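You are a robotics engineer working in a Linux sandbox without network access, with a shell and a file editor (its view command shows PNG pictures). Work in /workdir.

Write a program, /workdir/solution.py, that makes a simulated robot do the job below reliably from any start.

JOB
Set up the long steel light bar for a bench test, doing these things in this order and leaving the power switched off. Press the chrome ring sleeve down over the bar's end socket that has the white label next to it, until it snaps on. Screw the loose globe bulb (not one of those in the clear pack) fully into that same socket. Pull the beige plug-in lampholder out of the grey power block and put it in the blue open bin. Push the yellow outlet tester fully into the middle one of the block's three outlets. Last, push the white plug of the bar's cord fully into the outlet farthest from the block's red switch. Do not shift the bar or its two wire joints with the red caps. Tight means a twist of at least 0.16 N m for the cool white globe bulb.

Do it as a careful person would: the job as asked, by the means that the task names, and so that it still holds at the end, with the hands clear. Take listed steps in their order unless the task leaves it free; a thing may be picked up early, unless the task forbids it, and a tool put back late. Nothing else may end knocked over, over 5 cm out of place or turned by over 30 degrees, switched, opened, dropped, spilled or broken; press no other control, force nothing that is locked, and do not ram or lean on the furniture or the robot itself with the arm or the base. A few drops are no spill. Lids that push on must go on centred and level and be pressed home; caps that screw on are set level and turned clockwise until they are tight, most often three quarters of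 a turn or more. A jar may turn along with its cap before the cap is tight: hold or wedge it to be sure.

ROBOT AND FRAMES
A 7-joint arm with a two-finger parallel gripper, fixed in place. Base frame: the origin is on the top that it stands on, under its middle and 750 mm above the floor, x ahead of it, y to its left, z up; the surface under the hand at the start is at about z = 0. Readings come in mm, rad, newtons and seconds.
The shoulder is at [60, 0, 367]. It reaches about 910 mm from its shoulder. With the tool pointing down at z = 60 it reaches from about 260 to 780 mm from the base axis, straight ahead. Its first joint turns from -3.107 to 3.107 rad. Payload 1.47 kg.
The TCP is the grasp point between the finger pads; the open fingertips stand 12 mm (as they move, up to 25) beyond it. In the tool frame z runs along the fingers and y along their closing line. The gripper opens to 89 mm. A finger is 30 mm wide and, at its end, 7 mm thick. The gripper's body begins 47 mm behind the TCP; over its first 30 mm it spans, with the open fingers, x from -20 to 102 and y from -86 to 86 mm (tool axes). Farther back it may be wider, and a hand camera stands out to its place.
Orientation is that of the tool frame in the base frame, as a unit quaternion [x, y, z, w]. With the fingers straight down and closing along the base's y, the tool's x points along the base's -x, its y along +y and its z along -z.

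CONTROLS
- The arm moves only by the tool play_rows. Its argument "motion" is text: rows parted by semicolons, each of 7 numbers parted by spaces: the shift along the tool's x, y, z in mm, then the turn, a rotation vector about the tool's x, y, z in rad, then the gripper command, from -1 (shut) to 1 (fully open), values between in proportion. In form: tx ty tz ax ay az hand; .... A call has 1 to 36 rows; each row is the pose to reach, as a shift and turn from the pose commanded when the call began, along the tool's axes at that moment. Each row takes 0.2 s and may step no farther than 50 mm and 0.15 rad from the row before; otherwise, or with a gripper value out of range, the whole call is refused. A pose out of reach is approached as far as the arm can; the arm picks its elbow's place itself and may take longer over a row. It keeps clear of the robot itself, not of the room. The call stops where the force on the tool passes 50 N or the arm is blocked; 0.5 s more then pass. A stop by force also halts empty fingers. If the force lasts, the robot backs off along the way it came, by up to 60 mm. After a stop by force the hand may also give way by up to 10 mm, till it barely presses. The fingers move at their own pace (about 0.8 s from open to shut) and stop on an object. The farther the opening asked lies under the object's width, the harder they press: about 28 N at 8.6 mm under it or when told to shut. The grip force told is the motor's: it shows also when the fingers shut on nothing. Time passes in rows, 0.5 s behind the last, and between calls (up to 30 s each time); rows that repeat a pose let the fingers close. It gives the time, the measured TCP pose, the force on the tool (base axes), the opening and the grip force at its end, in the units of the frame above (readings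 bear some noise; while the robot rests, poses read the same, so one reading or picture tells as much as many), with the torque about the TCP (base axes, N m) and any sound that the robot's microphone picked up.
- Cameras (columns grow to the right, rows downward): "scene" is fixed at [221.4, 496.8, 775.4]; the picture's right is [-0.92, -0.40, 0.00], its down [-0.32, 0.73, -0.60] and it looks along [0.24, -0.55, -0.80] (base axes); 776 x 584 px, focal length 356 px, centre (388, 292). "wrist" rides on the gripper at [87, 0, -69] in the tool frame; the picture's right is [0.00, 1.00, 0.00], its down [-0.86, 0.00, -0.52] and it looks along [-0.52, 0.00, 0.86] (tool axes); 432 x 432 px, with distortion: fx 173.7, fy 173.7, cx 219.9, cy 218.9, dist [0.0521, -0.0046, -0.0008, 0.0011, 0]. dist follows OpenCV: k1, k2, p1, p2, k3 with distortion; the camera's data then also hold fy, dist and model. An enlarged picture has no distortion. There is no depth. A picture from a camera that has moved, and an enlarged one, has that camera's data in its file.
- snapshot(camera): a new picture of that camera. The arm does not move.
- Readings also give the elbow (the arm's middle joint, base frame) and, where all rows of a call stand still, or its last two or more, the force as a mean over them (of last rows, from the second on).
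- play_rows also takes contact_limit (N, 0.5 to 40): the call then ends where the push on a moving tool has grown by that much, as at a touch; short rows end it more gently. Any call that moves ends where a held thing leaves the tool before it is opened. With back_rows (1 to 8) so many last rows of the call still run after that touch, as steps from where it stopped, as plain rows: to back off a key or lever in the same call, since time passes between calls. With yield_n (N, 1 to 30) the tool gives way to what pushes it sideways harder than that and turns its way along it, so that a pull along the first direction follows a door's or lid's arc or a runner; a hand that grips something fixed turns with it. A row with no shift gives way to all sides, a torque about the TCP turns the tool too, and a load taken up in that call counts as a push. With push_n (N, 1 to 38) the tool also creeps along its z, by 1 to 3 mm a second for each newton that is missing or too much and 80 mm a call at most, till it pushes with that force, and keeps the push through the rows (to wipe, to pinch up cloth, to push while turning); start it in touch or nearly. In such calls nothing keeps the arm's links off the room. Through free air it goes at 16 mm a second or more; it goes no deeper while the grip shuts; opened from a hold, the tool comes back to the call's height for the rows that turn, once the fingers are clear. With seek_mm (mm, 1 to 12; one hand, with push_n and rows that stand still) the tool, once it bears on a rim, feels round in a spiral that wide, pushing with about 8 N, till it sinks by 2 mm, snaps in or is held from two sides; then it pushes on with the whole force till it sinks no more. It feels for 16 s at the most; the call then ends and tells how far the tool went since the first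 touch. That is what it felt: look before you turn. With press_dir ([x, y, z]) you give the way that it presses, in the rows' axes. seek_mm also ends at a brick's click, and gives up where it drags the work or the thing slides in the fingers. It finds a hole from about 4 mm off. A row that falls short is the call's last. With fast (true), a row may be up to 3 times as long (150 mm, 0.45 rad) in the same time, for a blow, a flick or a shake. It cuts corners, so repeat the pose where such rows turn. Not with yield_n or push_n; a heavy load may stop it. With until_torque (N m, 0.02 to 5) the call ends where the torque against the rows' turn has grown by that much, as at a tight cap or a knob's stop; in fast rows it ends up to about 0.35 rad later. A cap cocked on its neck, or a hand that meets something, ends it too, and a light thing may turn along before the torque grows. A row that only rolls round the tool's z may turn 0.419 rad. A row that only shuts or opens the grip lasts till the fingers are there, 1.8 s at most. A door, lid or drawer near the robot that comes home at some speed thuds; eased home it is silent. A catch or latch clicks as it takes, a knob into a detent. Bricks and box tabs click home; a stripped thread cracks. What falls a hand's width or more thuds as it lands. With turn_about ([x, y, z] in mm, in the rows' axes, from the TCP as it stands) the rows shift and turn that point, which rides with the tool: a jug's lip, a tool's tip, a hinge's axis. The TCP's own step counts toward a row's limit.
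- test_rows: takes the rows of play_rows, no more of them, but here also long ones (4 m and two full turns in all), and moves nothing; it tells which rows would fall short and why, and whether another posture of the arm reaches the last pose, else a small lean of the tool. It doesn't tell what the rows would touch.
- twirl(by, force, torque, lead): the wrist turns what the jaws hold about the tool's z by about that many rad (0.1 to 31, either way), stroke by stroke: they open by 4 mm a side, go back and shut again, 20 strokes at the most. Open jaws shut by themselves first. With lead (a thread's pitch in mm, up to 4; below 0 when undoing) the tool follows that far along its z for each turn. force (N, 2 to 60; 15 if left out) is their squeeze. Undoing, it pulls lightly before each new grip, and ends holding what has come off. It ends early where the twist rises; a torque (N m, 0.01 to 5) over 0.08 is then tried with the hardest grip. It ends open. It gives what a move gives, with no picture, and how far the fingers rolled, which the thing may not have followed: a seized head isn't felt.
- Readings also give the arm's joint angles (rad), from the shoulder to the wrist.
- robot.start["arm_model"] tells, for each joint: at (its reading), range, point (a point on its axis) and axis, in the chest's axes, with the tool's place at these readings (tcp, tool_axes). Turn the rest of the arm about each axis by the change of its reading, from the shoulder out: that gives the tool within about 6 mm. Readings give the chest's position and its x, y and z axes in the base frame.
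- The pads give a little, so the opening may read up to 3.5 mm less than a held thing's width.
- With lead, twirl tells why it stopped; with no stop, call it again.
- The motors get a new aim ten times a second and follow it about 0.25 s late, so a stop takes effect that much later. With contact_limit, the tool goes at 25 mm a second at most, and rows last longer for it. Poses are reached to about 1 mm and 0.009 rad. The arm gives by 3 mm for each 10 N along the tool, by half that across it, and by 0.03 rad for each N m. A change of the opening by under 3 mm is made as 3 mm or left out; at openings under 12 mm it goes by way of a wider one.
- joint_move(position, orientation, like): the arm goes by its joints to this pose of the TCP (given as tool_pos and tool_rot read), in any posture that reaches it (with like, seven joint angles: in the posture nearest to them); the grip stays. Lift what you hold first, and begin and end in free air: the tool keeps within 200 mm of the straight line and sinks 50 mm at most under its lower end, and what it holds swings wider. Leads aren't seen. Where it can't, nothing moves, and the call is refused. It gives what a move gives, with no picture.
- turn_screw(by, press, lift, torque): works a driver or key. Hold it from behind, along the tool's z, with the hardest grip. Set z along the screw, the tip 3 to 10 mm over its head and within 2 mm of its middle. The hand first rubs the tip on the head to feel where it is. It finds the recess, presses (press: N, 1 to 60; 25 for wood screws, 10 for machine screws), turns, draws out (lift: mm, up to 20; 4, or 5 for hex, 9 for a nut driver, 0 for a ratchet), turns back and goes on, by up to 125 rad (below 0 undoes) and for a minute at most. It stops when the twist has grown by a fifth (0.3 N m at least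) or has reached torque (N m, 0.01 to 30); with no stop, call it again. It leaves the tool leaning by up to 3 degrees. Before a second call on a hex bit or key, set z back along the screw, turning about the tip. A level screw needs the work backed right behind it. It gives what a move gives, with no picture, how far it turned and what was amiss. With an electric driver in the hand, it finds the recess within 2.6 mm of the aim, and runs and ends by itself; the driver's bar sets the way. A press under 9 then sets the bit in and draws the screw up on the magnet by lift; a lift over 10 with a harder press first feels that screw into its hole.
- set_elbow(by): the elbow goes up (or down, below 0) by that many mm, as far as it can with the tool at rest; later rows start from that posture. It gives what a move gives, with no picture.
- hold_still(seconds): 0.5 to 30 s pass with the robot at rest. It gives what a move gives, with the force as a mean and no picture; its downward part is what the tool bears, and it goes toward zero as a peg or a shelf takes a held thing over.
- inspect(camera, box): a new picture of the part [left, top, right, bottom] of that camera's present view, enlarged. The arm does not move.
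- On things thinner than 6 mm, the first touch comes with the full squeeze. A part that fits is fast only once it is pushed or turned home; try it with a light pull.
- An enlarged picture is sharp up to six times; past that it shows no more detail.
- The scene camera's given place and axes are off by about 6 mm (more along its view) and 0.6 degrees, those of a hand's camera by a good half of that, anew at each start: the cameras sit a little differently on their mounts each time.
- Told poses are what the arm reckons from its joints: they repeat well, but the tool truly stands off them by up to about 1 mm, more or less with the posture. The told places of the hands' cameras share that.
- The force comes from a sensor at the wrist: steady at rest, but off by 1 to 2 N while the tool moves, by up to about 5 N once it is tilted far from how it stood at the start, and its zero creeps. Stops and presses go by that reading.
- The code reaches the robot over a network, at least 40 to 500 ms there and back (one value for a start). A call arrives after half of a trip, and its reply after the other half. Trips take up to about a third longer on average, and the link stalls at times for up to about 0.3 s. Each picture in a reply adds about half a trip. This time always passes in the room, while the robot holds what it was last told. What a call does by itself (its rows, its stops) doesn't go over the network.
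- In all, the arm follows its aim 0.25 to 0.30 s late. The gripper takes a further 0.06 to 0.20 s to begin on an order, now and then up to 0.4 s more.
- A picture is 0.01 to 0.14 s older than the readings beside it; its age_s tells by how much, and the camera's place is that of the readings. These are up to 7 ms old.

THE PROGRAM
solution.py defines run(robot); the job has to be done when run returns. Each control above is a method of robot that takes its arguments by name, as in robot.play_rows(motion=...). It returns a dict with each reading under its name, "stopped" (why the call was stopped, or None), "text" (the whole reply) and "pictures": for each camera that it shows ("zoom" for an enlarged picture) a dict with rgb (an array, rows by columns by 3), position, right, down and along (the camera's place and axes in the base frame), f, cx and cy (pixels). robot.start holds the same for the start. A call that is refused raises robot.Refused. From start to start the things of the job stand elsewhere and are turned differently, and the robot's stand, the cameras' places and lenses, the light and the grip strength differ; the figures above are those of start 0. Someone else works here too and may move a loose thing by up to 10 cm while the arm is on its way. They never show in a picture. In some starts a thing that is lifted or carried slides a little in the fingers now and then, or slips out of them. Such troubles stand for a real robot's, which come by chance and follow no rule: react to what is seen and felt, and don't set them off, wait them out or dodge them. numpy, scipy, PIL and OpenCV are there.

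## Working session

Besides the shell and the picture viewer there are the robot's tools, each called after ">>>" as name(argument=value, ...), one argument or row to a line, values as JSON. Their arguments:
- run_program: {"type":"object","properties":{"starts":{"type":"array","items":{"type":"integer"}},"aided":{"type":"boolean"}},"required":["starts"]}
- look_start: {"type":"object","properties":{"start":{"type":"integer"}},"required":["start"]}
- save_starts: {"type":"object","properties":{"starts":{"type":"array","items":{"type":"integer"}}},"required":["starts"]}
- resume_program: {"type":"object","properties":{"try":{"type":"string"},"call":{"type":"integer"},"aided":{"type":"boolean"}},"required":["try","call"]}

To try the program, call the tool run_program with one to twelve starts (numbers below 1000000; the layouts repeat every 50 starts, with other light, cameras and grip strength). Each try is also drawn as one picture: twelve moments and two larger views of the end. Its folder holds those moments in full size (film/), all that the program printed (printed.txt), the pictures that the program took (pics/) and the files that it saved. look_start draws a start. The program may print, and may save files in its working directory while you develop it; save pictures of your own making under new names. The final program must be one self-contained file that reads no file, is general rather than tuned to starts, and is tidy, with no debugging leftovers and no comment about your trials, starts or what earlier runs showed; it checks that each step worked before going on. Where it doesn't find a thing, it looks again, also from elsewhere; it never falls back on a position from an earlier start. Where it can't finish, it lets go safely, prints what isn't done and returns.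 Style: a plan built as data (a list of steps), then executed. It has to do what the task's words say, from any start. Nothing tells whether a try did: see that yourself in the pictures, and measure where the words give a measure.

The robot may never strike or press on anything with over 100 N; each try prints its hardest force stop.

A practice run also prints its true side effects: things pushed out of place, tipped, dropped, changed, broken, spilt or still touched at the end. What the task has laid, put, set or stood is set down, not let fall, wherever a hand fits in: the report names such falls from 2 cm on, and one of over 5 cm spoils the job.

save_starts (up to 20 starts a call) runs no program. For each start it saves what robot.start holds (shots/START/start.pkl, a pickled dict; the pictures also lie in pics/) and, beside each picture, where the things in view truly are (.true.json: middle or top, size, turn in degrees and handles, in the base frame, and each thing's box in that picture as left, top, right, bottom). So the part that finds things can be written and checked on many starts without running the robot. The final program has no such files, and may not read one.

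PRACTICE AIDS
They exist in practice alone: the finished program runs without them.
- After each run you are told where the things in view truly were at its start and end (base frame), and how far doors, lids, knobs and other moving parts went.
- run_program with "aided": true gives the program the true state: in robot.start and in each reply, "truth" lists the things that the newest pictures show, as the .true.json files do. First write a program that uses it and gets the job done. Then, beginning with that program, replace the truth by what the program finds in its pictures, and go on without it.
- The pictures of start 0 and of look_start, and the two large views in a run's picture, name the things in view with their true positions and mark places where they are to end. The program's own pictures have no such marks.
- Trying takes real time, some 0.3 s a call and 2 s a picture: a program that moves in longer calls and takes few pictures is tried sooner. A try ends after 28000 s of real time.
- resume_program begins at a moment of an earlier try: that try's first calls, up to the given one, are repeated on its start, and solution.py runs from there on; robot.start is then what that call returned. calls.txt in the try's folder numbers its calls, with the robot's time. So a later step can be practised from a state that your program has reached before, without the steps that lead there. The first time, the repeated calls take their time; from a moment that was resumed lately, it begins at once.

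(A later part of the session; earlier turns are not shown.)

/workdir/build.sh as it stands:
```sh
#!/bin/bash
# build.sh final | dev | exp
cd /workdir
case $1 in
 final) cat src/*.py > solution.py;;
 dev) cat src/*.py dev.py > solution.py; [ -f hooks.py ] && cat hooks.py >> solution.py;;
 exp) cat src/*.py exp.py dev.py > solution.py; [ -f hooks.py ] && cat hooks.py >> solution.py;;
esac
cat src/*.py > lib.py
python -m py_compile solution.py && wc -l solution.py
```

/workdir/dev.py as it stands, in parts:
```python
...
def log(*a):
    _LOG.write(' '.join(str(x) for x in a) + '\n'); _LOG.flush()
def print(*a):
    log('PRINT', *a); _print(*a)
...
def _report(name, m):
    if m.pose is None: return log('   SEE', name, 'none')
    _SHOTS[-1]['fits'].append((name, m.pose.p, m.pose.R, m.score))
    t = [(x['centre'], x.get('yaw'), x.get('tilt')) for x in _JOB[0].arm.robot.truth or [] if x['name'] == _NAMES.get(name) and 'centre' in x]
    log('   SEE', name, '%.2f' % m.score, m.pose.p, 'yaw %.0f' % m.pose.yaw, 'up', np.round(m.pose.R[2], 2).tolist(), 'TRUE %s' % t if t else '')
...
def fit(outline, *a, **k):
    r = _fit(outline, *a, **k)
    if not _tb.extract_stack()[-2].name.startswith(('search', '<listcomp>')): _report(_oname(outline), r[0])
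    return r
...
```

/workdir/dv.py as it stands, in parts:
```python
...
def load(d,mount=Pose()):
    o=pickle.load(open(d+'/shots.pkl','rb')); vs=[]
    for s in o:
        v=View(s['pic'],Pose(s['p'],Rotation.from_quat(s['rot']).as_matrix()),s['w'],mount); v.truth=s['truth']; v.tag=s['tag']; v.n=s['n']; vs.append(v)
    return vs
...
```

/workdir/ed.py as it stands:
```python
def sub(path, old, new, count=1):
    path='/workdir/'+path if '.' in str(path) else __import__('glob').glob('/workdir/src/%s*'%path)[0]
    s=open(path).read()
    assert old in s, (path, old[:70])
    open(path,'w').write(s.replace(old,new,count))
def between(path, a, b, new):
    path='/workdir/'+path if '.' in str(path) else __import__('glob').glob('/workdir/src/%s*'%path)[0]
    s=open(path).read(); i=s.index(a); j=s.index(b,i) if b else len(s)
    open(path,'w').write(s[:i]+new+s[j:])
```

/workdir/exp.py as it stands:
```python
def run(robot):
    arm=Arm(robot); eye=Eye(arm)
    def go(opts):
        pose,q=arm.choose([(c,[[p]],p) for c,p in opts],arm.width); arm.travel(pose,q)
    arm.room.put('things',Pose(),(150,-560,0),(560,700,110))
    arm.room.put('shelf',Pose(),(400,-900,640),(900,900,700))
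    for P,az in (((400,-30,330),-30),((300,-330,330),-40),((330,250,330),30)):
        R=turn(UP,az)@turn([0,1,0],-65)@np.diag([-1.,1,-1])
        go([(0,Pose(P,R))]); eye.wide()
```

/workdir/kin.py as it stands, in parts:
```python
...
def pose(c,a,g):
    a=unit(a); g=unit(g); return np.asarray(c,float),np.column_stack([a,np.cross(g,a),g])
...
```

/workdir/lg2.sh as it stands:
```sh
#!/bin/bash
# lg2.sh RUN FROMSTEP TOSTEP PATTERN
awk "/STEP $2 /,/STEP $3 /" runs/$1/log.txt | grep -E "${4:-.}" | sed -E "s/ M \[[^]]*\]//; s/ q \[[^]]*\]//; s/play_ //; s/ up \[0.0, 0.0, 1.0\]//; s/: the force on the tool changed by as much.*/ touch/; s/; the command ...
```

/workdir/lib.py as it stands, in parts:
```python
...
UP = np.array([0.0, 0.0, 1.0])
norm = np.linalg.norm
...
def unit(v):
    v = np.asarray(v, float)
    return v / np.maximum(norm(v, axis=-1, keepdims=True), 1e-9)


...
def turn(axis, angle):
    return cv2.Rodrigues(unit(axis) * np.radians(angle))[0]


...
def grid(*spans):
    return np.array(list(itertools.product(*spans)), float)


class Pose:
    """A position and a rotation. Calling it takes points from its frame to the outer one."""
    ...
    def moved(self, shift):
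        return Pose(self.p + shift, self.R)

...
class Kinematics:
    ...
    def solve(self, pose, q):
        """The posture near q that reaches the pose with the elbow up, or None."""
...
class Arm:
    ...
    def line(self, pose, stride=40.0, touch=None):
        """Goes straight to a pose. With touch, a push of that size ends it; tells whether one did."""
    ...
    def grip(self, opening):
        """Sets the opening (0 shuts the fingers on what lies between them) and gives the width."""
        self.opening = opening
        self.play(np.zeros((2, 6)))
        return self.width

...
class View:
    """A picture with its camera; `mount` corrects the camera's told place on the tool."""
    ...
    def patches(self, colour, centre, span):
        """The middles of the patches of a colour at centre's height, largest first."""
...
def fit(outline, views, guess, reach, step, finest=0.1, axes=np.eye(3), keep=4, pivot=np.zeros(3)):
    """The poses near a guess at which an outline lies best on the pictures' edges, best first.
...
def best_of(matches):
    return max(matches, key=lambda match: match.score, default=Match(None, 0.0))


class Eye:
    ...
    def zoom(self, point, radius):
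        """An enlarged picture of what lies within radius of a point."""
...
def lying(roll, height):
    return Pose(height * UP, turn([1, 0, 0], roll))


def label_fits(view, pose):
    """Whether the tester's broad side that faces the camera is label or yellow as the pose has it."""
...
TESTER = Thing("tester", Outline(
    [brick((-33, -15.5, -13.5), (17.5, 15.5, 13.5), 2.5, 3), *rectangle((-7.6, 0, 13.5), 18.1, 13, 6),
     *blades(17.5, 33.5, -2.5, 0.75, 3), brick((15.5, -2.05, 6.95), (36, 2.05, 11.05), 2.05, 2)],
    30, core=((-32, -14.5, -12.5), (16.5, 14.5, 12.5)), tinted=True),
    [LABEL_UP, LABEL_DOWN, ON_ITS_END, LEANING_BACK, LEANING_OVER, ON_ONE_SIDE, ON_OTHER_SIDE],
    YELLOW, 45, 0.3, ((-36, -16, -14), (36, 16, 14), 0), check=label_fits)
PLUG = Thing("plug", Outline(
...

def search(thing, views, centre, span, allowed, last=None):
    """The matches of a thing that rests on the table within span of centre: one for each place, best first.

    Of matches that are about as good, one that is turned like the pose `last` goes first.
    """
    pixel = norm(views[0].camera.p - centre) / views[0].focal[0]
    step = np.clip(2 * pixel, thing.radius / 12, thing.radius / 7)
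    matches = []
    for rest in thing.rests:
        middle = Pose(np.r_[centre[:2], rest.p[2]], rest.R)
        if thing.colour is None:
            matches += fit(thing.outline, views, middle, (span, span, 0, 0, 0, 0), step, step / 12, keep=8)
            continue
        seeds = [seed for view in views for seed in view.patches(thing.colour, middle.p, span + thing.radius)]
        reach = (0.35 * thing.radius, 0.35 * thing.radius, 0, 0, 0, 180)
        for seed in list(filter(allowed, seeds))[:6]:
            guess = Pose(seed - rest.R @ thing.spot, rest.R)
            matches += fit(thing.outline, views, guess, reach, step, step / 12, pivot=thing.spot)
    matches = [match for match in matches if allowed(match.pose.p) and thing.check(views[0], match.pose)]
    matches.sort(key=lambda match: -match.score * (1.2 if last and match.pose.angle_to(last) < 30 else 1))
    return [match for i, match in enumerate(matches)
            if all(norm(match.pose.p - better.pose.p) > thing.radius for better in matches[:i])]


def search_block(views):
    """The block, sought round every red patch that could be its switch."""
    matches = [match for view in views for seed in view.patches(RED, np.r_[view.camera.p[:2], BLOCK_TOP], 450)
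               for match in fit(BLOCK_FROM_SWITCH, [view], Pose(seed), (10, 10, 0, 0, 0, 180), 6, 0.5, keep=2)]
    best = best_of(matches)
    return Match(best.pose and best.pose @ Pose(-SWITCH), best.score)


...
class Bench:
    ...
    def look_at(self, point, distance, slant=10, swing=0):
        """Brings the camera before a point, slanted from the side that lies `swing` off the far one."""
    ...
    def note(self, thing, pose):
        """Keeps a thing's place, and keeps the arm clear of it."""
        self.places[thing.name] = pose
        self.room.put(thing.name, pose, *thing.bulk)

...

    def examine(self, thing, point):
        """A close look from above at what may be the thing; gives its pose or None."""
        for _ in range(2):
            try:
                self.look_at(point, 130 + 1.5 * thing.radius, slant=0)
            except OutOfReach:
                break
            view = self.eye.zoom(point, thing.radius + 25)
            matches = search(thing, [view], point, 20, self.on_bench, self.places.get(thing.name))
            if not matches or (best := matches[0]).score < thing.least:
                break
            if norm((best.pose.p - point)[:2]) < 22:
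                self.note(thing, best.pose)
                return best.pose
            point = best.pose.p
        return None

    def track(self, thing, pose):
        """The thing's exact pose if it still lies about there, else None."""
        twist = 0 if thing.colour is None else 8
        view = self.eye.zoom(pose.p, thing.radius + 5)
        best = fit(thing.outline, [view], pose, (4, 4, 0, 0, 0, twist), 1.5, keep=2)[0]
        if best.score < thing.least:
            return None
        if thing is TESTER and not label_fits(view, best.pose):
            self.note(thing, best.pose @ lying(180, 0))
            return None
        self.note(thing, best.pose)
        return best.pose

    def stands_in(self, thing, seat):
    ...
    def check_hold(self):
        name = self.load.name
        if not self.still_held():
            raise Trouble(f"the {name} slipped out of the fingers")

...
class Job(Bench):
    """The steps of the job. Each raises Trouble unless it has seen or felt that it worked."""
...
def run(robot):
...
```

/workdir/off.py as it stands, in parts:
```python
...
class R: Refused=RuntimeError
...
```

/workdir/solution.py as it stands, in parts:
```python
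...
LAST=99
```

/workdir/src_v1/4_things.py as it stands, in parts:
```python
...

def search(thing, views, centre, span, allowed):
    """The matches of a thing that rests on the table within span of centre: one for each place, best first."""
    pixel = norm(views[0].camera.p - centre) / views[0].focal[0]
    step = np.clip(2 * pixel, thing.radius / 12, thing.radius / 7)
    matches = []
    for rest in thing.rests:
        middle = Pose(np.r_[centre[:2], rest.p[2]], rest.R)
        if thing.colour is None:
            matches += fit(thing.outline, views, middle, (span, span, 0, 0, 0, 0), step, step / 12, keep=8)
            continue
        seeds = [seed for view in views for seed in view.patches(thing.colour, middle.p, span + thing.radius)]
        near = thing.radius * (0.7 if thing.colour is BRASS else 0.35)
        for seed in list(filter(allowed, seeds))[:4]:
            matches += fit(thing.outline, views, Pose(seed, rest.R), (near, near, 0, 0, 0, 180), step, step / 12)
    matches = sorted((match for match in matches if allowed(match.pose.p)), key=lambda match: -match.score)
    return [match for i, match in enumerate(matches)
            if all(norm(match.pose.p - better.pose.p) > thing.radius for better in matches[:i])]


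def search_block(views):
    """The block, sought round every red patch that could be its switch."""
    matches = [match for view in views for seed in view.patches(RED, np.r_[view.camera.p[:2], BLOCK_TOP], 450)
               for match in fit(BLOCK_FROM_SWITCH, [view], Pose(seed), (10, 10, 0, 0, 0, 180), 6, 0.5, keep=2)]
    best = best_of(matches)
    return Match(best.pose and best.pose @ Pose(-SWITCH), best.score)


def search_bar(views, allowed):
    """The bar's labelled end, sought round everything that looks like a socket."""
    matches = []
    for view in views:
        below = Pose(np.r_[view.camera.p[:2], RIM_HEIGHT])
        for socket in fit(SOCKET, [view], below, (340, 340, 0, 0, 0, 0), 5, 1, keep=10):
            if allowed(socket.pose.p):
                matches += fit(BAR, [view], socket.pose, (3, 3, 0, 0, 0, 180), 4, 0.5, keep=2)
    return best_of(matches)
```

```bash
cd /workdir && python - <<'E'
from ed import *
sub(4,"YELLOW, 45, 0.3, ((-36, -16, -14), (36, 16, 14), 0), check=label_fits)","YELLOW, 45, 0.3, ((-36, -16, -14), (36, 16, 14), 0), np.array([-7.7, 0, 0]), label_fits)")
between(4,"def search(thing, views","def search_block",'''def search(thing, views, centre, span, allowed):
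    """The matches of a thing that rests on the table within span of centre: one for each place, best first."""
    pixel = norm(views[0].camera.p - centre) / views[0].focal[0]
    step = np.clip(2 * pixel, thing.radius / 12, thing.radius / 7)
    matches = []
    for rest in thing.rests:
        middle = Pose(np.r_[centre[:2], rest.p[2]], rest.R)
        if thing.colour is None:
            matches += fit(thing.outline, views, middle, (span, span, 0, 0, 0, 0), step, step / 12, keep=8)
            continue
        seeds = [seed for seed in views[0].patches(thing.colour, middle(thing.spot), span + thing.radius) if allowed(seed)]
        for seed in seeds[:6]:
            refit = partial(fit, thing.outline, views, step=step, finest=step / 12, pivot=thing.spot)
            found = refit(Pose(seed - rest.R @ thing.spot, rest.R), (thing.radius / 3, thing.radius / 3, 0, 0, 0, 180))
            reverse = Pose(found[0].pose(thing.spot), turn(UP, 180) @ found[0].pose.R) @ Pose(-thing.spot)
            matches += found + refit(reverse, (step, step, 0, 0, 0, 5), keep=1)
    matches = sorted(borne_out(thing, views, matches), key=lambda match: -match.score)
    return [match for i, match in enumerate(matches) if allowed(match.pose.p)
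            and all(norm(match.pose.p - better.pose.p) > thing.radius for better in matches[:i])]


def borne_out(thing, views, matches):
    return [match for match in matches if all(thing.check(view, match.pose) for view in views)]


def search_anyhow(thing, views, centre):
    """The best match of a coloured thing that may lie in any way near centre, from views of several sides."""
    sights = [(view.camera.p, unit(patch - view.camera.p))
              for view in views for patch in view.patches(thing.colour, centre, 80)[:1]]
    if len(sights) < 2:
        return best_of([])
    across = np.array([np.eye(3) - np.outer(way, way) for _, way in sights])
    middle = np.linalg.solve(across.sum(axis=0), sum(plane @ eye for plane, (eye, _) in zip(across, sights)))
    refit = partial(fit, thing.outline, views, pivot=thing.spot)
    rough = refit(Pose(middle - thing.spot), (0, 0, 0, 180, 180, 180), 7, 7, keep=8)
    best = best_of(refit(match.pose, (4, 4, 4, 7, 7, 7), 4, 1, keep=1)[0] for match in rough).pose
    likes = [best @ Pose(thing.spot, turn(UP, yaw) @ turn([1, 0, 0], roll)) @ Pose(-thing.spot)
             for yaw, roll in grid((0, 180), range(0, 360, 90))]
    return best_of(borne_out(thing, views, [refit(like, (2, 2, 2, 3, 3, 3), 2, 0.25, keep=1)[0] for like in likes]))


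''')
between(5,"    def examine(self","    def track(self",'''    def examine(self, thing, point):
        """A close look from above at what may be the thing; gives its pose or None."""
        for _ in range(2):
            try:
                self.look_at(point, 130 + 1.5 * thing.radius, slant=0)
            except OutOfReach:
                break
            view = self.eye.zoom(point, thing.radius + 25)
            best = best_of(search(thing, [view], point, 20, self.on_bench))
            if thing is TESTER and best.pose and best.score < 0.6:
                best = self.study(thing, best.pose.p, view)
            if best.score < thing.least:
                break
            if norm((best.pose.p - point)[:2]) < 22:
                self.note(thing, best.pose)
                return best.pose
            point = best.pose.p
        return None

    def study(self, thing, point, view):
        """Adds views from two sides, for a thing that may stand on end or have fallen onto something."""
        views, point = [view], np.r_[point[:2], 35]
        for swing in 45, -45:
            with suppress(OutOfReach):
                self.look_at(point, 220, 35, swing)
                views.append(self.eye.zoom(point, thing.radius + 35))
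        resting, anyhow = best_of(search(thing, views, point, 20, self.on_bench)), search_anyhow(thing, views, point)
        return anyhow if anyhow.score > 1.2 * resting.score else resting

''')
sub(5,'''        if best.score < thing.least:
            return None
        if thing is TESTER and not label_fits(view, best.pose):
            self.note(thing, best.pose @ lying(180, 0))
            return None
''','''        if best.score < thing.least or thing is TESTER and not label_fits(view, best.pose):
            return None
''')
E
cat >> dev.py <<'E'
_sa = search_anyhow
def search_anyhow(thing, *a):
    t = _time.process_time(); m = _sa(thing, *a); log('   ANYHOW %.0f s' % (_time.process_time() - t)); _report('TESTER', m); return m
E
sed -i "s/startswith(('search', '<listcomp>'))/startswith(('search', '<listcomp>', '<genexpr>'))/" dev.py
rm hooks.py; ./build.sh dev; cat > t21.py <<'E'
import pickle,sys,numpy as np,cv2,time
from lib import *
np.set_printoptions(precision=2,suppress=True,linewidth=200)
o=pickle.load(open('runs/068_start2/shots.pkl','rb'))
V=lambda s:View(s['pic'],Pose(s['p'],Rotation.from_quat(s['rot']).as_matrix()),s['w'],Pose(*s['mount']))
for idx in (32,),(32,33),(29,30):
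    vs=[V(o[i]) for i in idx]; p=o[idx[0]]['fits'][0][1]
    t=time.time(); print([(m.score,m.pose.p,m.pose.R[:,2]) for m in search(TESTER,vs,p,20,lambda p:True)],time.time()-t)
    t=time.time(); m=search_anyhow(TESTER,vs,p); print(m.pose and (m.score,m.pose.p,m.pose.R[:,2],m.pose.R[2]),time.time()-t)
E
python t21.py
```

```text
1938 solution.py
[(np.float64(0.4754243959596805), array([350.59, 425.07,  36.  ]), array([-0.88,  0.47,  0.  ]))] 3.708688974380493
None 0.021659135818481445
[(np.float64(0.5036569805559457), array([351.06, 425.07,  36.  ]), array([-0.87,  0.49,  0.  ]))] 7.07817816734314
(np.float64(0.7137719147858664), array([351.02, 425.06,  21.95]), array([-0.87,  0.5 , -0.02]), array([-1.  ,  0.01, -0.02])) 18.946956396102905
[(np.float64(0.7097005874331588), array([329.21, 309.42,  13.5 ]), array([0., 0., 1.]))] 6.377318620681763
(np.float64(0.7181782267461324), array([329.12, 309.55,  14.1 ]), array([ 0.01, -0.01,  1.  ]), array([ 0.01, -0.01,  1.  ])) 17.2443904876709
```

```bash
cd /workdir && python - <<'E'
from ed import *
sub(4,'''    return best_of(borne_out(thing, views, [refit(like, (2, 2, 2, 3, 3, 3), 2, 0.25, keep=1)[0] for like in likes]))
''','''    matches = [refit(like, (2, 2, 2, 3, 3, 3), 2, 0.25, keep=1)[0] for like in likes if like([36, 0, 0])[2] > 0]
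    return best_of(borne_out(thing, views, matches))
''')
E
cat > hooks.py <<'E'

# forced drops over the block
_sio = Job.start_in_outlet; _N = [0]
def _sio2(self, insert):
    if insert.thing is TESTER and _N[0] < 1:
        _N[0] += 1
        rng = np.random.default_rng(int(abs(self.arm.robot.start['tool_pos'][0]) * 10) + SEED)
        shift = np.r_[rng.uniform(-10, 45), rng.uniform(-10, 70), rng.uniform(-45, 0)]
        self.arm.line(self.arm.pose.moved(shift)); log('NOTE drop at', shift)
        self.arm.grip(50); self.arm.grip(0); self.check_hold()
    return _sio(self, insert)
Job.start_in_outlet = _sio2
SEED = 1; LAST = 7
_c2 = carry_out
def carry_out(job, step):
    if step.title.startswith(('press the sleeve', 'set the bulb', 'screw the bulb')): return True
    return _c2(job, step)
E
./build.sh dev; python t21.py
```

```text
1956 solution.py
[(np.float64(0.4754243959596805), array([350.59, 425.07,  36.  ]), array([-0.88,  0.47,  0.  ]))] 3.641530752182007
None 0.023679018020629883
[(np.float64(0.5036569805559457), array([351.06, 425.07,  36.  ]), array([-0.87,  0.49,  0.  ]))] 7.93989109992981
(np.float64(0.5677131642052103), array([351.  , 425.25,  37.1 ]), array([-0.88,  0.48, -0.02]), array([ 1.  ,  0.  , -0.02])) 19.884510278701782
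[(np.float64(0.7097005874331588), array([329.21, 309.42,  13.5 ]), array([0., 0., 1.]))] 8.126970052719116
(np.float64(0.7181782267461324), array([329.12, 309.55,  14.1 ]), array([ 0.01, -0.01,  1.  ]), array([ 0.01, -0.01,  1.  ])) 21.683517694473267
```

>>> run_program(
  starts=[1,6,10,14],
  aided=true,
)

```text
start 1: the program crashed; ended at 0 s after 0 calls; force stops 0; side effects: none; picture: runs/070_start1/film.png
truly, at the start (base frame, mm): fourth lampholder middle [279.0, 203.0, 17.0], turned to 0.0 degrees (shut -2.0, open 2.0); plug-in lampholder middle [240.0, -295.0, 53.0], turned -90.0 degrees; parts bin top [466.0, -394.0, 4.0], turned 175.0 degrees; outlet tester middle [328.0, -91.0, 14.0], turned -107.0 degrees; middle bench outlet middle [240.0, -245.0, 31.0], turned -90.0 degrees; extension cord plug middle [71.0, 320.0, 8.0], turned -91.0 degrees; left bench outlet middle [240.0, -195.0, 31.0], turned -90.0 degrees; cool white globe bulb middle [440.0, 50.0, 50.0], turned -90.0 degrees; packed mirror middle [623.0, 357.0, 280.0], turned -90.0 degrees; parts dish middle [590.0, -205.0, 21.0], turned -90.0 degrees; mounting crossbar middle [375.0, 209.0, 1.0], turned -111.0 degrees
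truly, at the end (base frame, mm): fourth lampholder middle [279.0, 203.0, 17.0], turned to 0.0 degrees (shut -2.0, open 2.0); plug-in lampholder middle [240.0, -295.0, 53.0], turned -90.0 degrees; parts bin top [466.0, -394.0, 4.0], turned 175.0 degrees; outlet tester middle [328.0, -91.0, 14.0], turned -107.0 degrees; middle bench outlet middle [240.0, -245.0, 31.0], turned -90.0 degrees; extension cord plug middle [71.0, 320.0, 8.0], turned -91.0 degrees; left bench outlet middle [240.0, -195.0, 31.0], turned -90.0 degrees; cool white globe bulb middle [440.0, 50.0, 50.0], turned -90.0 degrees; packed mirror middle [623.0, 357.0, 280.0], turned -90.0 degrees; parts dish middle [590.0, -205.0, 21.0], turned -90.0 degrees; mounting crossbar middle [375.0, 209.0, 1.0], turned -111.0 degrees
truly, parts that move: fourth lampholder turns from -2 (shut) to 2 (open) degrees: 0 at the start, 0 to 0 on the way, 0 at the end
Traceback (most recent call last):
  File "solution.py", line 1942, in <module>
    _sio = Job.start_in_outlet; _N = [0]
           ^^^^^^^^^^^^^^^^^^^
AttributeError: 'function' object has no attribute 'start_in_outlet'

start 6: the program crashed; ended at 0 s after 0 calls; force stops 0; side effects: none; picture: runs/070_start6/film.png
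truly, at the start (base frame, mm): fourth lampholder middle [279.0, 253.0, 17.0], turned to 0.0 degrees (shut -2.0, open 2.0); plug-in lampholder middle [240.0, -245.0, 53.0], turned -90.0 degrees; parts bin top [471.0, -337.0, 4.0], turned 179.0 degrees; outlet tester middle [328.0, -41.0, 14.0], turned -107.0 degrees; middle bench outlet middle [240.0, -195.0, 31.0], turned -90.0 degrees; extension cord plug middle [71.0, 370.0, 8.0], turned -91.0 degrees; left bench outlet middle [240.0, -145.0, 31.0], turned -90.0 degrees; voltage pen button middle [338.0, -214.0, 20.0], slid to -0.0 (shut 0.0, open 2.0); battery cap middle [325.0, -127.0, 10.0], turned 99.0 degrees; parts dish middle [590.0, -155.0, 21.0], turned -90.0 degrees; voltage pen middle [335.0, -200.0, 9.0], turned 99.0 degrees; cool white globe bulb middle [440.0, 100.0, 50.0], turned -90.0 degrees; parts bin middle [471.0, -337.0, 38.0], turned 179.0 degrees; test button middle [250.0, -284.0, 42.0], slid to -0.0 (shut 0.0, open 3.0); power block switch middle [240.0, -342.0, 44.0], turned to -12.0 degrees (shut -12.0, open 12.0); cross screwdriver middle [345.0, -425.0, 15.0], turned -84.0 degrees
truly, at the end (base frame, mm): fourth lampholder middle [279.0, 253.0, 17.0], turned to 0.0 degrees (shut -2.0, open 2.0); plug-in lampholder middle [240.0, -245.0, 53.0], turned -90.0 degrees; parts bin top [471.0, -337.0, 4.0], turned 179.0 degrees; outlet tester middle [328.0, -41.0, 14.0], turned -107.0 degrees; middle bench outlet middle [240.0, -195.0, 31.0], turned -90.0 degrees; extension cord plug middle [71.0, 370.0, 8.0], turned -91.0 degrees; left bench outlet middle [240.0, -145.0, 31.0], turned -90.0 degrees; voltage pen button middle [338.0, -214.0, 20.0], slid to -0.0 (shut 0.0, open 2.0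); battery cap middle [325.0, -127.0, 10.0], turned 99.0 degrees; parts dish middle [590.0, -155.0, 21.0], turned -90.0 degrees; voltage pen middle [335.0, -200.0, 9.0], turned 99.0 degrees; cool white globe bulb middle [440.0, 100.0, 50.0], turned -90.0 degrees; parts bin middle [471.0, -337.0, 38.0], turned 179.0 degrees; test button middle [250.0, -284.0, 42.0], slid to -0.0 (shut 0.0, open 3.0); power block switch middle [240.0, -342.0, 44.0], turned to -12.0 degrees (shut -12.0, open 12.0); cross screwdriver middle [345.0, -425.0, 15.0], turned -84.0 degrees
truly, parts that move: fourth lampholder turns from -2 (shut) to 2 (open) degrees: 0 at the start, 0 to 0 on the way, 0 at the end; voltage pen button slides from 0 (shut) to 2 (open) mm: -0 at the start, -0 to -0 on the way, -0 at the end; test button slides from 0 (shut) to 3 (open) mm: -0 at the start, -0 to -0 on the way, -0 at the end; power block switch turns from -12 (shut) to 12 (open) degrees: -12 at the start, -12 to -12 on the way, -12 at the end
Traceback (most recent call last):
  File "solution.py", line 1942, in <module>
    _sio = Job.start_in_outlet; _N = [0]
           ^^^^^^^^^^^^^^^^^^^
AttributeError: 'function' object has no attribute 'start_in_outlet'

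start 10: the program crashed; ended at 0 s after 0 calls; force stops 0; side effects: none; picture: runs/070_start10/film.png
truly, at the start (base frame, mm): fourth lampholder middle [279.0, 253.0, 17.0], turned to 0.0 degrees (shut -2.0, open 2.0); plug-in lampholder middle [240.0, -245.0, 53.0], turned -90.0 degrees; outlet tester middle [328.0, -41.0, 14.0], turned -107.0 degrees; middle bench outlet middle [240.0, -195.0, 31.0], turned -90.0 degrees; extension cord plug middle [71.0, 370.0, 8.0], turned -91.0 degrees; left bench outlet middle [240.0, -145.0, 31.0], turned -90.0 degrees; desk lamp shade middle [382.0, 606.0, 403.0], turned to -0.0 degrees (shut 0.0, open 30.0); packed mirror middle [623.0, 407.0, 280.0], turned -90.0 degrees; black lead middle [251.0, 412.0, 34.0]; white lead middle [244.0, 416.0, 30.0]; third lampholder middle [264.0, 397.0, 17.0], turned to 0.0 degrees (shut -2.0, open 2.0); chrome socket sleeve middle [448.0, 327.0, 11.0], turned -90.0 degrees; mounting crossbar middle [375.0, 259.0, 1.0], turned -111.0 degrees; vanity light bar middle [257.0, 469.0, 10.0], turned -84.0 degrees; split cord end middle [188.0, 338.0, 2.0], turned -90.0 degrees; live cord tail middle [197.0, 401.0, 3.0]
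truly, at the end (base frame, mm): fourth lampholder middle [279.0, 253.0, 17.0], turned to 0.0 degrees (shut -2.0, open 2.0); plug-in lampholder middle [240.0, -245.0, 53.0], turned -90.0 degrees; outlet tester middle [328.0, -41.0, 14.0], turned -107.0 degrees; middle bench outlet middle [240.0, -195.0, 31.0], turned -90.0 degrees; extension cord plug middle [71.0, 370.0, 8.0], turned -91.0 degrees; left bench outlet middle [240.0, -145.0, 31.0], turned -90.0 degrees; desk lamp shade middle [382.0, 606.0, 403.0], turned to -0.0 degrees (shut 0.0, open 30.0); packed mirror middle [623.0, 407.0, 280.0], turned -90.0 degrees; black lead middle [251.0, 412.0, 34.0]; white lead middle [244.0, 416.0, 30.0]; third lampholder middle [264.0, 397.0, 17.0], turned to 0.0 degrees (shut -2.0, open 2.0); chrome socket sleeve middle [448.0, 327.0, 11.0], turned -90.0 degrees; mounting crossbar middle [375.0, 259.0, 1.0], turned -111.0 degrees; vanity light bar middle [257.0, 469.0, 10.0], turned -84.0 degrees; split cord end middle [188.0, 338.0, 2.0], turned -90.0 degrees; live cord tail middle [197.0, 401.0, 3.0]
truly, parts that move: fourth lampholder turns from -2 (shut) to 2 (open) degrees: 0 at the start, 0 to 0 on the way, 0 at the end; desk lamp shade turns from 0 (shut) to 30 (open) degrees: -0 at the start, -0 to -0 on the way, -0 at the end; third lampholder turns from -2 (shut) to 2 (open) degrees: 0 at the start, 0 to 0 on the way, 0 at the end
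Traceback (most recent call last):
  File "solution.py", line 1942, in <module>
    _sio = Job.start_in_outlet; _N = [0]
           ^^^^^^^^^^^^^^^^^^^
AttributeError: 'function' object has no attribute 'start_in_outlet'

start 14: the program crashed; ended at 0 s after 0 calls; force stops 0; side effects: none; picture: runs/070_start14/film.png
truly, at the start (base frame, mm): fourth lampholder middle [279.0, 253.0, 17.0], turned to 0.0 degrees (shut -2.0, open 2.0); plug-in lampholder middle [240.0, -245.0, 53.0], turned -90.0 degrees; outlet tester middle [328.0, -41.0, 14.0], turned -107.0 degrees; middle bench outlet middle [240.0, -195.0, 31.0], turned -90.0 degrees; extension cord plug middle [71.0, 370.0, 8.0], turned -91.0 degrees; left bench outlet middle [240.0, -145.0, 31.0], turned -90.0 degrees; cool white globe bulb middle [440.0, 100.0, 50.0], turned -90.0 degrees; mounting crossbar middle [375.0, 259.0, 1.0], turned -111.0 degrees; packed mirror middle [623.0, 407.0, 280.0], turned -90.0 degrees; chrome socket sleeve middle [448.0, 327.0, 11.0], turned -90.0 degrees; black lead middle [251.0, 412.0, 34.0]; third lampholder middle [264.0, 397.0, 17.0], turned to 0.0 degrees (shut -2.0, open 2.0); extension cord middle [169.0, 302.0, 5.0]; white lead middle [244.0, 416.0, 30.0]; split cord end middle [188.0, 338.0, 2.0], turned -90.0 degrees; battery cap middle [325.0, -127.0, 10.0], turned 99.0 degrees
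truly, at the end (base frame, mm): fourth lampholder middle [279.0, 253.0, 17.0], turned to 0.0 degrees (shut -2.0, open 2.0); plug-in lampholder middle [240.0, -245.0, 53.0], turned -90.0 degrees; outlet tester middle [328.0, -41.0, 14.0], turned -107.0 degrees; middle bench outlet middle [240.0, -195.0, 31.0], turned -90.0 degrees; extension cord plug middle [71.0, 370.0, 8.0], turned -91.0 degrees; left bench outlet middle [240.0, -145.0, 31.0], turned -90.0 degrees; cool white globe bulb middle [440.0, 100.0, 50.0], turned -90.0 degrees; mounting crossbar middle [375.0, 259.0, 1.0], turned -111.0 degrees; packed mirror middle [623.0, 407.0, 280.0], turned -90.0 degrees; chrome socket sleeve middle [448.0, 327.0, 11.0], turned -90.0 degrees; black lead middle [251.0, 412.0, 34.0]; third lampholder middle [264.0, 397.0, 17.0], turned to 0.0 degrees (shut -2.0, open 2.0); extension cord middle [169.0, 302.0, 5.0]; white lead middle [244.0, 416.0, 30.0]; split cord end middle [188.0, 338.0, 2.0], turned -90.0 degrees; battery cap middle [325.0, -127.0, 10.0], turned 99.0 degrees
truly, parts that move: fourth lampholder turns from -2 (shut) to 2 (open) degrees: 0 at the start, 0 to 0 on the way, 0 at the end; third lampholder turns from -2 (shut) to 2 (open) degrees: 0 at the start, 0 to 0 on the way, 0 at the end
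Traceback (most recent call last):
  File "solution.py", line 1942, in <module>
    _sio = Job.start_in_outlet; _N = [0]
           ^^^^^^^^^^^^^^^^^^^
AttributeError: 'function' object has no attribute 'start_in_outlet'
```

```bash
cd /workdir && sed -i 's/_sio = Job\./_sio = _Job./; s/^Job\.start/_Job.start/' hooks.py && echo '(cd /tmp && python -c "import runpy; runpy.run_path(\"/workdir/solution.py\")") || echo IMPORT FAILED' >> build.sh && ./build.sh dev
```

```text
1956 solution.py
```

>>> run_program(
  starts=[1,6,10,14],
  aided=true,
)

```text
start 1: the program ran to its end; ended at 469 s after 235 calls; force stops 0; side effects: outlet tester was not pressed home; picture: runs/071_start1/film.png
truly, at the start (base frame, mm): fourth lampholder middle [279.0, 203.0, 17.0], turned to 0.0 degrees (shut -2.0, open 2.0); plug-in lampholder middle [240.0, -295.0, 53.0], turned -90.0 degrees; parts bin top [466.0, -394.0, 4.0], turned 175.0 degrees; outlet tester middle [328.0, -91.0, 14.0], turned -107.0 degrees; middle bench outlet middle [240.0, -245.0, 31.0], turned -90.0 degrees; extension cord plug middle [71.0, 320.0, 8.0], turned -91.0 degrees; left bench outlet middle [240.0, -195.0, 31.0], turned -90.0 degrees; cool white globe bulb middle [440.0, 50.0, 50.0], turned -90.0 degrees; packed mirror middle [623.0, 357.0, 280.0], turned -90.0 degrees; parts dish middle [590.0, -205.0, 21.0], turned -90.0 degrees; mounting crossbar middle [375.0, 209.0, 1.0], turned -111.0 degrees
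truly, at the end (base frame, mm): fourth lampholder middle [279.0, 203.0, 17.0], turned to 0.0 degrees (shut -2.0, open 2.0); plug-in lampholder middle [467.0, -397.0, 33.0], turned -35.0 degrees; parts bin top [466.0, -394.0, 4.0], turned 175.0 degrees; outlet tester middle [320.0, -269.0, 14.0], turned -95.0 degrees; middle bench outlet middle [240.0, -245.0, 31.0], turned -90.0 degrees; extension cord plug middle [71.0, 320.0, 8.0], turned -91.0 degrees; left bench outlet middle [240.0, -195.0, 31.0], turned -90.0 degrees; test button middle [250.0, -334.0, 42.0], slid to -0.0 (shut 0.0, open 3.0); voltage pen button middle [373.0, -256.0, 20.0], slid to -0.0 (shut 0.0, open 2.0); reset button middle [230.0, -334.0, 42.0], slid to -0.0 (shut 0.0, open 3.0); voltage pen middle [365.0, -244.0, 9.0], turned 43.0 degrees; battery cap middle [323.0, -183.0, 10.0], turned 92.0 degrees; power block switch middle [240.0, -392.0, 44.0], turned to -12.0 degrees (shut -12.0, open 12.0); dimmer knob middle [240.0, -463.0, 47.0], turned to 135.0 degrees (shut -135.0, open 135.0); parts bin middle [466.0, -394.0, 38.0], turned 175.0 degrees; cross screwdriver middle [345.0, -475.0, 15.0], turned -84.0 degrees
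truly, parts that move: fourth lampholder turns from -2 (shut) to 2 (open) degrees: 0 at the start, 0 to 0 on the way, 0 at the end; voltage pen button slides from 0 (shut) to 2 (open) mm: -0 at the start, -0 to -0 on the way, -0 at the end; power block switch turns from -12 (shut) to 12 (open) degrees: -12 at the start, -12 to -12 on the way, -12 at the end; dimmer knob turns from -135 (shut) to 135 (open) degrees: 135 at the start, 135 to 135 on the way, 135 at the end; test button slides from 0 (shut) to 3 (open) mm: -0 at the start, -0 to -0 on the way, -0 at the end; reset button slides from 0 (shut) to 3 (open) mm: -0 at the start, -0 to -0 on the way, -0 at the end; third lampholder turns from -2 (shut) to 2 (open) degrees: 0 at the start, 0 to 0 on the way, 0 at the end; glass cleaner trigger turns from 0 (shut) to 20 (open) degrees: -0 at the start, -0 to -0 on the way, -0 at the end
While trying to push the tester into the middle outlet: the tester slipped out of the fingers.
While trying to push the tester into the middle outlet: there is no way to reach it.
While trying to push the tester into the middle outlet: there is no way to reach it.
While trying to push the tester into the middle outlet: there is no way to reach it.
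While trying to push the tester into the middle outlet: there is no way to reach it.
While trying to push the tester into the middle outlet: there is no way to reach it.
While trying to push the tester into the middle outlet: there is no way to reach it.
While trying to push the tester into the middle outlet: there is no way to reach it.
Not done: push the tester into the middle outlet; bring the plug across the bar; pay out slack cord; draw the cord halfway; pay out more cord; push the plug into the outlet farthest from the switch; take the hand away

start 6: the program ran to its end; ended at 1115 s after 431 calls; force stops 0; side effects: outlet tester was not pressed home; picture: runs/071_start6/film.png
truly, at the start (base frame, mm): fourth lampholder middle [279.0, 253.0, 17.0], turned to 0.0 degrees (shut -2.0, open 2.0); plug-in lampholder middle [240.0, -245.0, 53.0], turned -90.0 degrees; parts bin top [471.0, -337.0, 4.0], turned 179.0 degrees; outlet tester middle [328.0, -41.0, 14.0], turned -107.0 degrees; middle bench outlet middle [240.0, -195.0, 31.0], turned -90.0 degrees; extension cord plug middle [71.0, 370.0, 8.0], turned -91.0 degrees; left bench outlet middle [240.0, -145.0, 31.0], turned -90.0 degrees; voltage pen button middle [338.0, -214.0, 20.0], slid to -0.0 (shut 0.0, open 2.0); battery cap middle [325.0, -127.0, 10.0], turned 99.0 degrees; parts dish middle [590.0, -155.0, 21.0], turned -90.0 degrees; voltage pen middle [335.0, -200.0, 9.0], turned 99.0 degrees; cool white globe bulb middle [440.0, 100.0, 50.0], turned -90.0 degrees; parts bin middle [471.0, -337.0, 38.0], turned 179.0 degrees; test button middle [250.0, -284.0, 42.0], slid to -0.0 (shut 0.0, open 3.0); power block switch middle [240.0, -342.0, 44.0], turned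 to -12.0 degrees (shut -12.0, open 12.0); cross screwdriver middle [345.0, -425.0, 15.0], turned -84.0 degrees
truly, at the end (base frame, mm): fourth lampholder middle [279.0, 253.0, 17.0], turned to 0.0 degrees (shut -2.0, open 2.0); plug-in lampholder middle [470.0, -335.0, 33.0], turned -31.0 degrees; parts bin top [471.0, -337.0, 4.0], turned 179.0 degrees; outlet tester middle [295.0, -180.0, 16.0], turned 37.0 degrees; middle bench outlet middle [240.0, -195.0, 31.0], turned -90.0 degrees; extension cord plug middle [71.0, 370.0, 8.0], turned -91.0 degrees; left bench outlet middle [240.0, -145.0, 31.0], turned -90.0 degrees; test button middle [250.0, -284.0, 42.0], slid to -0.0 (shut 0.0, open 3.0); voltage pen button middle [344.0, -214.0, 20.0], slid to -0.0 (shut 0.0, open 2.0); reset button middle [230.0, -284.0, 42.0], slid to -0.0 (shut 0.0, open 3.0); voltage pen middle [344.0, -200.0, 9.0], turned 94.0 degrees; power block switch middle [240.0, -342.0, 44.0], turned to -12.0 degrees (shut -12.0, open 12.0); battery cap middle [346.0, -126.0, 10.0], turned 91.0 degrees; dimmer knob middle [240.0, -413.0, 47.0], turned to 135.0 degrees (shut -135.0, open 135.0); cross screwdriver middle [345.0, -425.0, 15.0], turned -84.0 degrees; parts bin middle [471.0, -337.0, 38.0], turned 179.0 degrees
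truly, parts that move: fourth lampholder turns from -2 (shut) to 2 (open) degrees: 0 at the start, 0 to 0 on the way, 0 at the end; voltage pen button slides from 0 (shut) to 2 (open) mm: -0 at the start, -0 to -0 on the way, -0 at the end; test button slides from 0 (shut) to 3 (open) mm: -0 at the start, -0 to -0 on the way, -0 at the end; power block switch turns from -12 (shut) to 12 (open) degrees: -12 at the start, -12 to -12 on the way, -12 at the end; dimmer knob turns from -135 (shut) to 135 (open) degrees: 135 at the start, 135 to 135 on the way, 135 at the end; reset button slides from 0 (shut) to 3 (open) mm: -0 at the start, -0 to -0 on the way, -0 at the end; third lampholder turns from -2 (shut) to 2 (open) degrees: 0 at the start, 0 to 0 on the way, 0 at the end; second lampholder turns from -2 (shut) to 2 (open) degrees: 0 at the start, 0 to 0 on the way, 0 at the end
While trying to push the tester into the middle outlet: the tester slipped out of the fingers.
While trying to push the tester into the middle outlet: there is no way to reach it.
While trying to push the tester into the middle outlet: there is no way to reach it.
While trying to push the tester into the middle outlet: there is no way to reach it.
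While trying to push the tester into the middle outlet: there is no way to reach it.
While trying to push the tester into the middle outlet: there is no way to reach it.
While trying to push the tester into the middle outlet: there is no way to reach it.
While trying to push the tester into the middle outlet: there is no way to reach it.
Not done: push the tester into the middle outlet; bring the plug across the bar; pay out slack cord; draw the cord halfway; pay out more cord; push the plug into the outlet farthest from the switch; take the hand away

start 10: the program ran to its end; ended at 1243 s after 451 calls; force stops 0; side effects: outlet tester was not pressed home; picture: runs/071_start10/film.png
truly, at the start (base frame, mm): fourth lampholder middle [279.0, 253.0, 17.0], turned to 0.0 degrees (shut -2.0, open 2.0); plug-in lampholder middle [240.0, -245.0, 53.0], turned -90.0 degrees; outlet tester middle [328.0, -41.0, 14.0], turned -107.0 degrees; middle bench outlet middle [240.0, -195.0, 31.0], turned -90.0 degrees; extension cord plug middle [71.0, 370.0, 8.0], turned -91.0 degrees; left bench outlet middle [240.0, -145.0, 31.0], turned -90.0 degrees; desk lamp shade middle [382.0, 606.0, 403.0], turned to -0.0 degrees (shut 0.0, open 30.0); packed mirror middle [623.0, 407.0, 280.0], turned -90.0 degrees; black lead middle [251.0, 412.0, 34.0]; white lead middle [244.0, 416.0, 30.0]; third lampholder middle [264.0, 397.0, 17.0], turned to 0.0 degrees (shut -2.0, open 2.0); chrome socket sleeve middle [448.0, 327.0, 11.0], turned -90.0 degrees; mounting crossbar middle [375.0, 259.0, 1.0], turned -111.0 degrees; vanity light bar middle [257.0, 469.0, 10.0], turned -84.0 degrees; split cord end middle [188.0, 338.0, 2.0], turned -90.0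 degrees; live cord tail middle [197.0, 401.0, 3.0]
truly, at the end (base frame, mm): fourth lampholder middle [279.0, 253.0, 17.0], turned to 0.0 degrees (shut -2.0, open 2.0); plug-in lampholder middle [473.0, -362.0, 33.0], turned -18.0 degrees; outlet tester middle [480.0, -75.0, 16.0], turned 109.0 degrees; middle bench outlet middle [240.0, -195.0, 31.0], turned -90.0 degrees; extension cord plug middle [71.0, 370.0, 8.0], turned -91.0 degrees; left bench outlet middle [240.0, -145.0, 31.0], turned -90.0 degrees; insulation offcut middle [580.0, -140.0, 16.0], turned 108.0 degrees; insulation offcut middle [572.0, -170.0, 16.0], turned 108.0 degrees; parts dish middle [590.0, -155.0, 21.0], turned -90.0 degrees; insulation offcut middle [606.0, -138.0, 16.0], turned 108.0 degrees; insulation offcut middle [602.0, -165.0, 16.0], turned 108.0 degrees; battery cap middle [325.0, -127.0, 10.0], turned 99.0 degrees; voltage pen button middle [338.0, -214.0, 20.0], slid to -0.0 (shut 0.0, open 2.0); voltage pen middle [335.0, -200.0, 9.0], turned 98.0 degrees; cool white globe bulb middle [440.0, 100.0, 50.0], turned -90.0 degrees; parts bin middle [472.0, -365.0, 38.0], turned 12.0 degrees
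truly, parts that move: fourth lampholder turns from -2 (shut) to 2 (open) degrees: 0 at the start, 0 to 0 on the way, 0 at the end; desk lamp shade turns from 0 (shut) to 30 (open) degrees: -0 at the start, -0 to -0 on the way, -0 at the end; third lampholder turns from -2 (shut) to 2 (open) degrees: 0 at the start, 0 to 0 on the way, 0 at the end; test button slides from 0 (shut) to 3 (open) mm: -0 at the start, -0 to -0 on the way, -0 at the end; power block switch turns from -12 (shut) to 12 (open) degrees: -12 at the start, -12 to -12 on the way, -12 at the end; dimmer knob turns from -135 (shut) to 135 (open) degrees: 135 at the start, 135 to 135 on the way, 135 at the end; reset button slides from 0 (shut) to 3 (open) mm: -0 at the start, -0 to -0 on the way, -0 at the end; glass cleaner trigger turns from 0 (shut) to 20 (open) degrees: -0 at the start, -0 to -0 on the way, -0 at the end
While trying to push the tester into the middle outlet: the tester slipped out of the fingers.
While trying to push the tester into the middle outlet: there is no way to reach it.
While trying to push the tester into the middle outlet: there is no way to reach it.
While trying to push the tester into the middle outlet: there is no way to reach it.
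While trying to push the tester into the middle outlet: there is no way to reach it.
While trying to push the tester into the middle outlet: there is no way to reach it.
While trying to push the tester into the middle outlet: there is no way to reach it.
While trying to push the tester into the middle outlet: there is no way to reach it.
Not done: push the tester into the middle outlet; bring the plug across the bar; pay out slack cord; draw the cord halfway; pay out more cord; push the plug into the outlet farthest from the switch; take the hand away

start 14: the program ran to its end; ended at 1216 s after 554 calls; force stops 0; side effects: none; picture: runs/071_start14/film.png
truly, at the start (base frame, mm): fourth lampholder middle [279.0, 253.0, 17.0], turned to 0.0 degrees (shut -2.0, open 2.0); plug-in lampholder middle [240.0, -245.0, 53.0], turned -90.0 degrees; outlet tester middle [328.0, -41.0, 14.0], turned -107.0 degrees; middle bench outlet middle [240.0, -195.0, 31.0], turned -90.0 degrees; extension cord plug middle [71.0, 370.0, 8.0], turned -91.0 degrees; left bench outlet middle [240.0, -145.0, 31.0], turned -90.0 degrees; cool white globe bulb middle [440.0, 100.0, 50.0], turned -90.0 degrees; mounting crossbar middle [375.0, 259.0, 1.0], turned -111.0 degrees; packed mirror middle [623.0, 407.0, 280.0], turned -90.0 degrees; chrome socket sleeve middle [448.0, 327.0, 11.0], turned -90.0 degrees; black lead middle [251.0, 412.0, 34.0]; third lampholder middle [264.0, 397.0, 17.0], turned to 0.0 degrees (shut -2.0, open 2.0); extension cord middle [169.0, 302.0, 5.0]; white lead middle [244.0, 416.0, 30.0]; split cord end middle [188.0, 338.0, 2.0], turned -90.0 degrees; battery cap middle [325.0, -127.0, 10.0], turned 99.0 degrees
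truly, at the end (base frame, mm): fourth lampholder middle [279.0, 253.0, 17.0], turned to 0.0 degrees (shut -2.0, open 2.0); plug-in lampholder middle [451.0, -443.0, 33.0], turned -31.0 degrees; outlet tester middle [237.0, -195.0, 60.0], turned -90.0 degrees; middle bench outlet middle [240.0, -195.0, 31.0], turned -90.0 degrees; extension cord plug middle [71.0, 370.0, 8.0], turned -91.0 degrees; left bench outlet middle [240.0, -145.0, 31.0], turned -90.0 degrees; reset button middle [230.0, -284.0, 42.0], slid to -0.0 (shut 0.0, open 3.0); test button middle [250.0, -284.0, 42.0], slid to -0.0 (shut 0.0, open 3.0); voltage pen button middle [339.0, -215.0, 20.0], slid to -0.0 (shut 0.0, open 2.0); power block switch middle [240.0, -342.0, 44.0], turned to -12.0 degrees (shut -12.0, open 12.0); voltage pen middle [337.0, -201.0, 9.0], turned 99.0 degrees; battery cap middle [327.0, -128.0, 10.0], turned 98.0 degrees; dimmer knob middle [240.0, -413.0, 47.0], turned to 135.0 degrees (shut -135.0, open 135.0); cross screwdriver middle [345.0, -425.0, 15.0], turned -84.0 degrees; pliers middle [183.0, -449.0, 8.0], turned 88.0 degrees; parts bin middle [450.0, -445.0, 38.0], turned -2.0 degrees
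truly, parts that move: fourth lampholder turns from -2 (shut) to 2 (open) degrees: 0 at the start, 0 to 0 on the way, 0 at the end; third lampholder turns from -2 (shut) to 2 (open) degrees: 0 at the start, 0 to 0 on the way, 0 at the end; test button slides from 0 (shut) to 3 (open) mm: -0 at the start, -0 to -0 on the way, -0 at the end; power block switch turns from -12 (shut) to 12 (open) degrees: -12 at the start, -12 to -12 on the way, -12 at the end; dimmer knob turns from -135 (shut) to 135 (open) degrees: 135 at the start, 135 to 135 on the way, 135 at the end; reset button slides from 0 (shut) to 3 (open) mm: -0 at the start, -0 to -0 on the way, -0 at the end; glass cleaner trigger turns from 0 (shut) to 20 (open) degrees: -0 at the start, -0 to -0 on the way, -0 at the end; voltage pen button slides from 0 (shut) to 2 (open) mm: -0 at the start, -0 to -0 on the way, -0 at the end
While trying to push the tester into the middle outlet: the tester slipped out of the fingers.
The job is done.
```

```bash
cd /workdir && for s in 1 6 10 14; do echo "== $s"; W=175 ./lg2.sh 071_start$s 7 8 | awk '/NOTE drop/{p=1} p' | grep -E "SEE|PRINT|NOTE|ANYHOW|slow" | head -9; done; python - <<'E'
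import subprocess,pickle,cv2,numpy as np
ims=[]
for s in (1,6,10):
    n=len(pickle.load(open(f'runs/071_start{s}/shots.pkl','rb')))
    subprocess.run(f'python sp.py 071_start{s} {n-1} 1 420',shell=True); ims.append(cv2.imread('v/s.png'))
cv2.imwrite('v/s.png',np.hstack(ims))
E
```

```text
== 1
NOTE drop at [ 25.5 -6.7 -44.3]
PRINT While trying to push the tester into the middle outlet: the tester slipped out of the fingers.
 SEE TESTER 0.63 [ 319.1 -268.9 13.5] yaw 175 TRUE [([320, -269, 14], -95, 90)]
 slow search 4
 SEE TESTER 0.63 [ 319.3 -268.6 13.5] yaw 175 TRUE [([320, -269, 14], -95, 90)]
 slow search 4
PRINT While trying to push the tester into the middle outlet: there is no way to reach it.
 SEE TESTER 0.63 [ 319. -268.7 13.5] yaw 175 TRUE [([320, -269, 14], -95, 90)]
 slow search 4
== 6
NOTE drop at [-0.2 53. -7.6]
PRINT While trying to push the tester into the middle outlet: the tester slipped out of the fingers.
 SEE TESTER 0.51 [ 292.6 -165.4 36. ] yaw 180 up [0.97, 0, -0.26] TRUE [([295, -180, 16], 37, 90)]
 slow search 4
 SEE TESTER 0.16 [ 292.7 -165.4 36. ] yaw 180 up [0.97, 0, -0.26] TRUE [([295, -180, 16], 37, 90)]
 slow search 11
 ANYHOW 28 s
 SEE TESTER none
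 SEE TESTER 0.43 [ 298. -170. 36.] yaw -17 up [0.97, 0, -0.26] TRUE [([295, -180, 16], 37, 90)]
== 10
NOTE drop at [ 30.5 39. -34.4]
PRINT While trying to push the tester into the middle outlet: the tester slipped out of the fingers.
 SEE TESTER none
 SEE TESTER 0.45 [478.8 -74.1 15.5] yaw 129 up [0, 1, 0] TRUE [([480, -75, 16], 109, 90)]
 SEE TESTER 0.25 [ 212.1 -282.7 13.5] yaw 91 TRUE [([480, -75, 16], 109, 90)]
 slow search 7
 SEE TESTER 0.45 [478.3 -74.4 15.5] yaw 130 up [0, -1, 0] TRUE [([480, -75, 16], 109, 90)]
 slow search 4
 SEE TESTER 0.54 [478.1 -74.4 15.5] yaw 130 up [0, 1, 0] TRUE [([480, -75, 16], 109, 90)]
== 14
NOTE drop at [ 5.3 60.3 -16.9]
PRINT While trying to push the tester into the middle outlet: the tester slipped out of the fingers.
 SEE TESTER none
 SEE TESTER 0.65 [428.8 -67.9 15.5] yaw 67 up [0, 1, 0] TRUE [([429, -70, 16], 44, 90)]
 SEE TESTER 0.20 [ 215.5 -303.7 13.5] yaw -88 TRUE [([429, -70, 16], 44, 90)]
 slow search 7
 SEE TESTER 0.52 [429.3 -68.2 15.5] yaw 68 up [0, 1, 0] TRUE [([429, -70, 16], 44, 90)]
 slow search 4
 SEE TESTER 0.50 [429.1 -68.4 15.5] yaw 68 up [0, 1, 0] TRUE [([429, -70, 16], 44, 90)]
```

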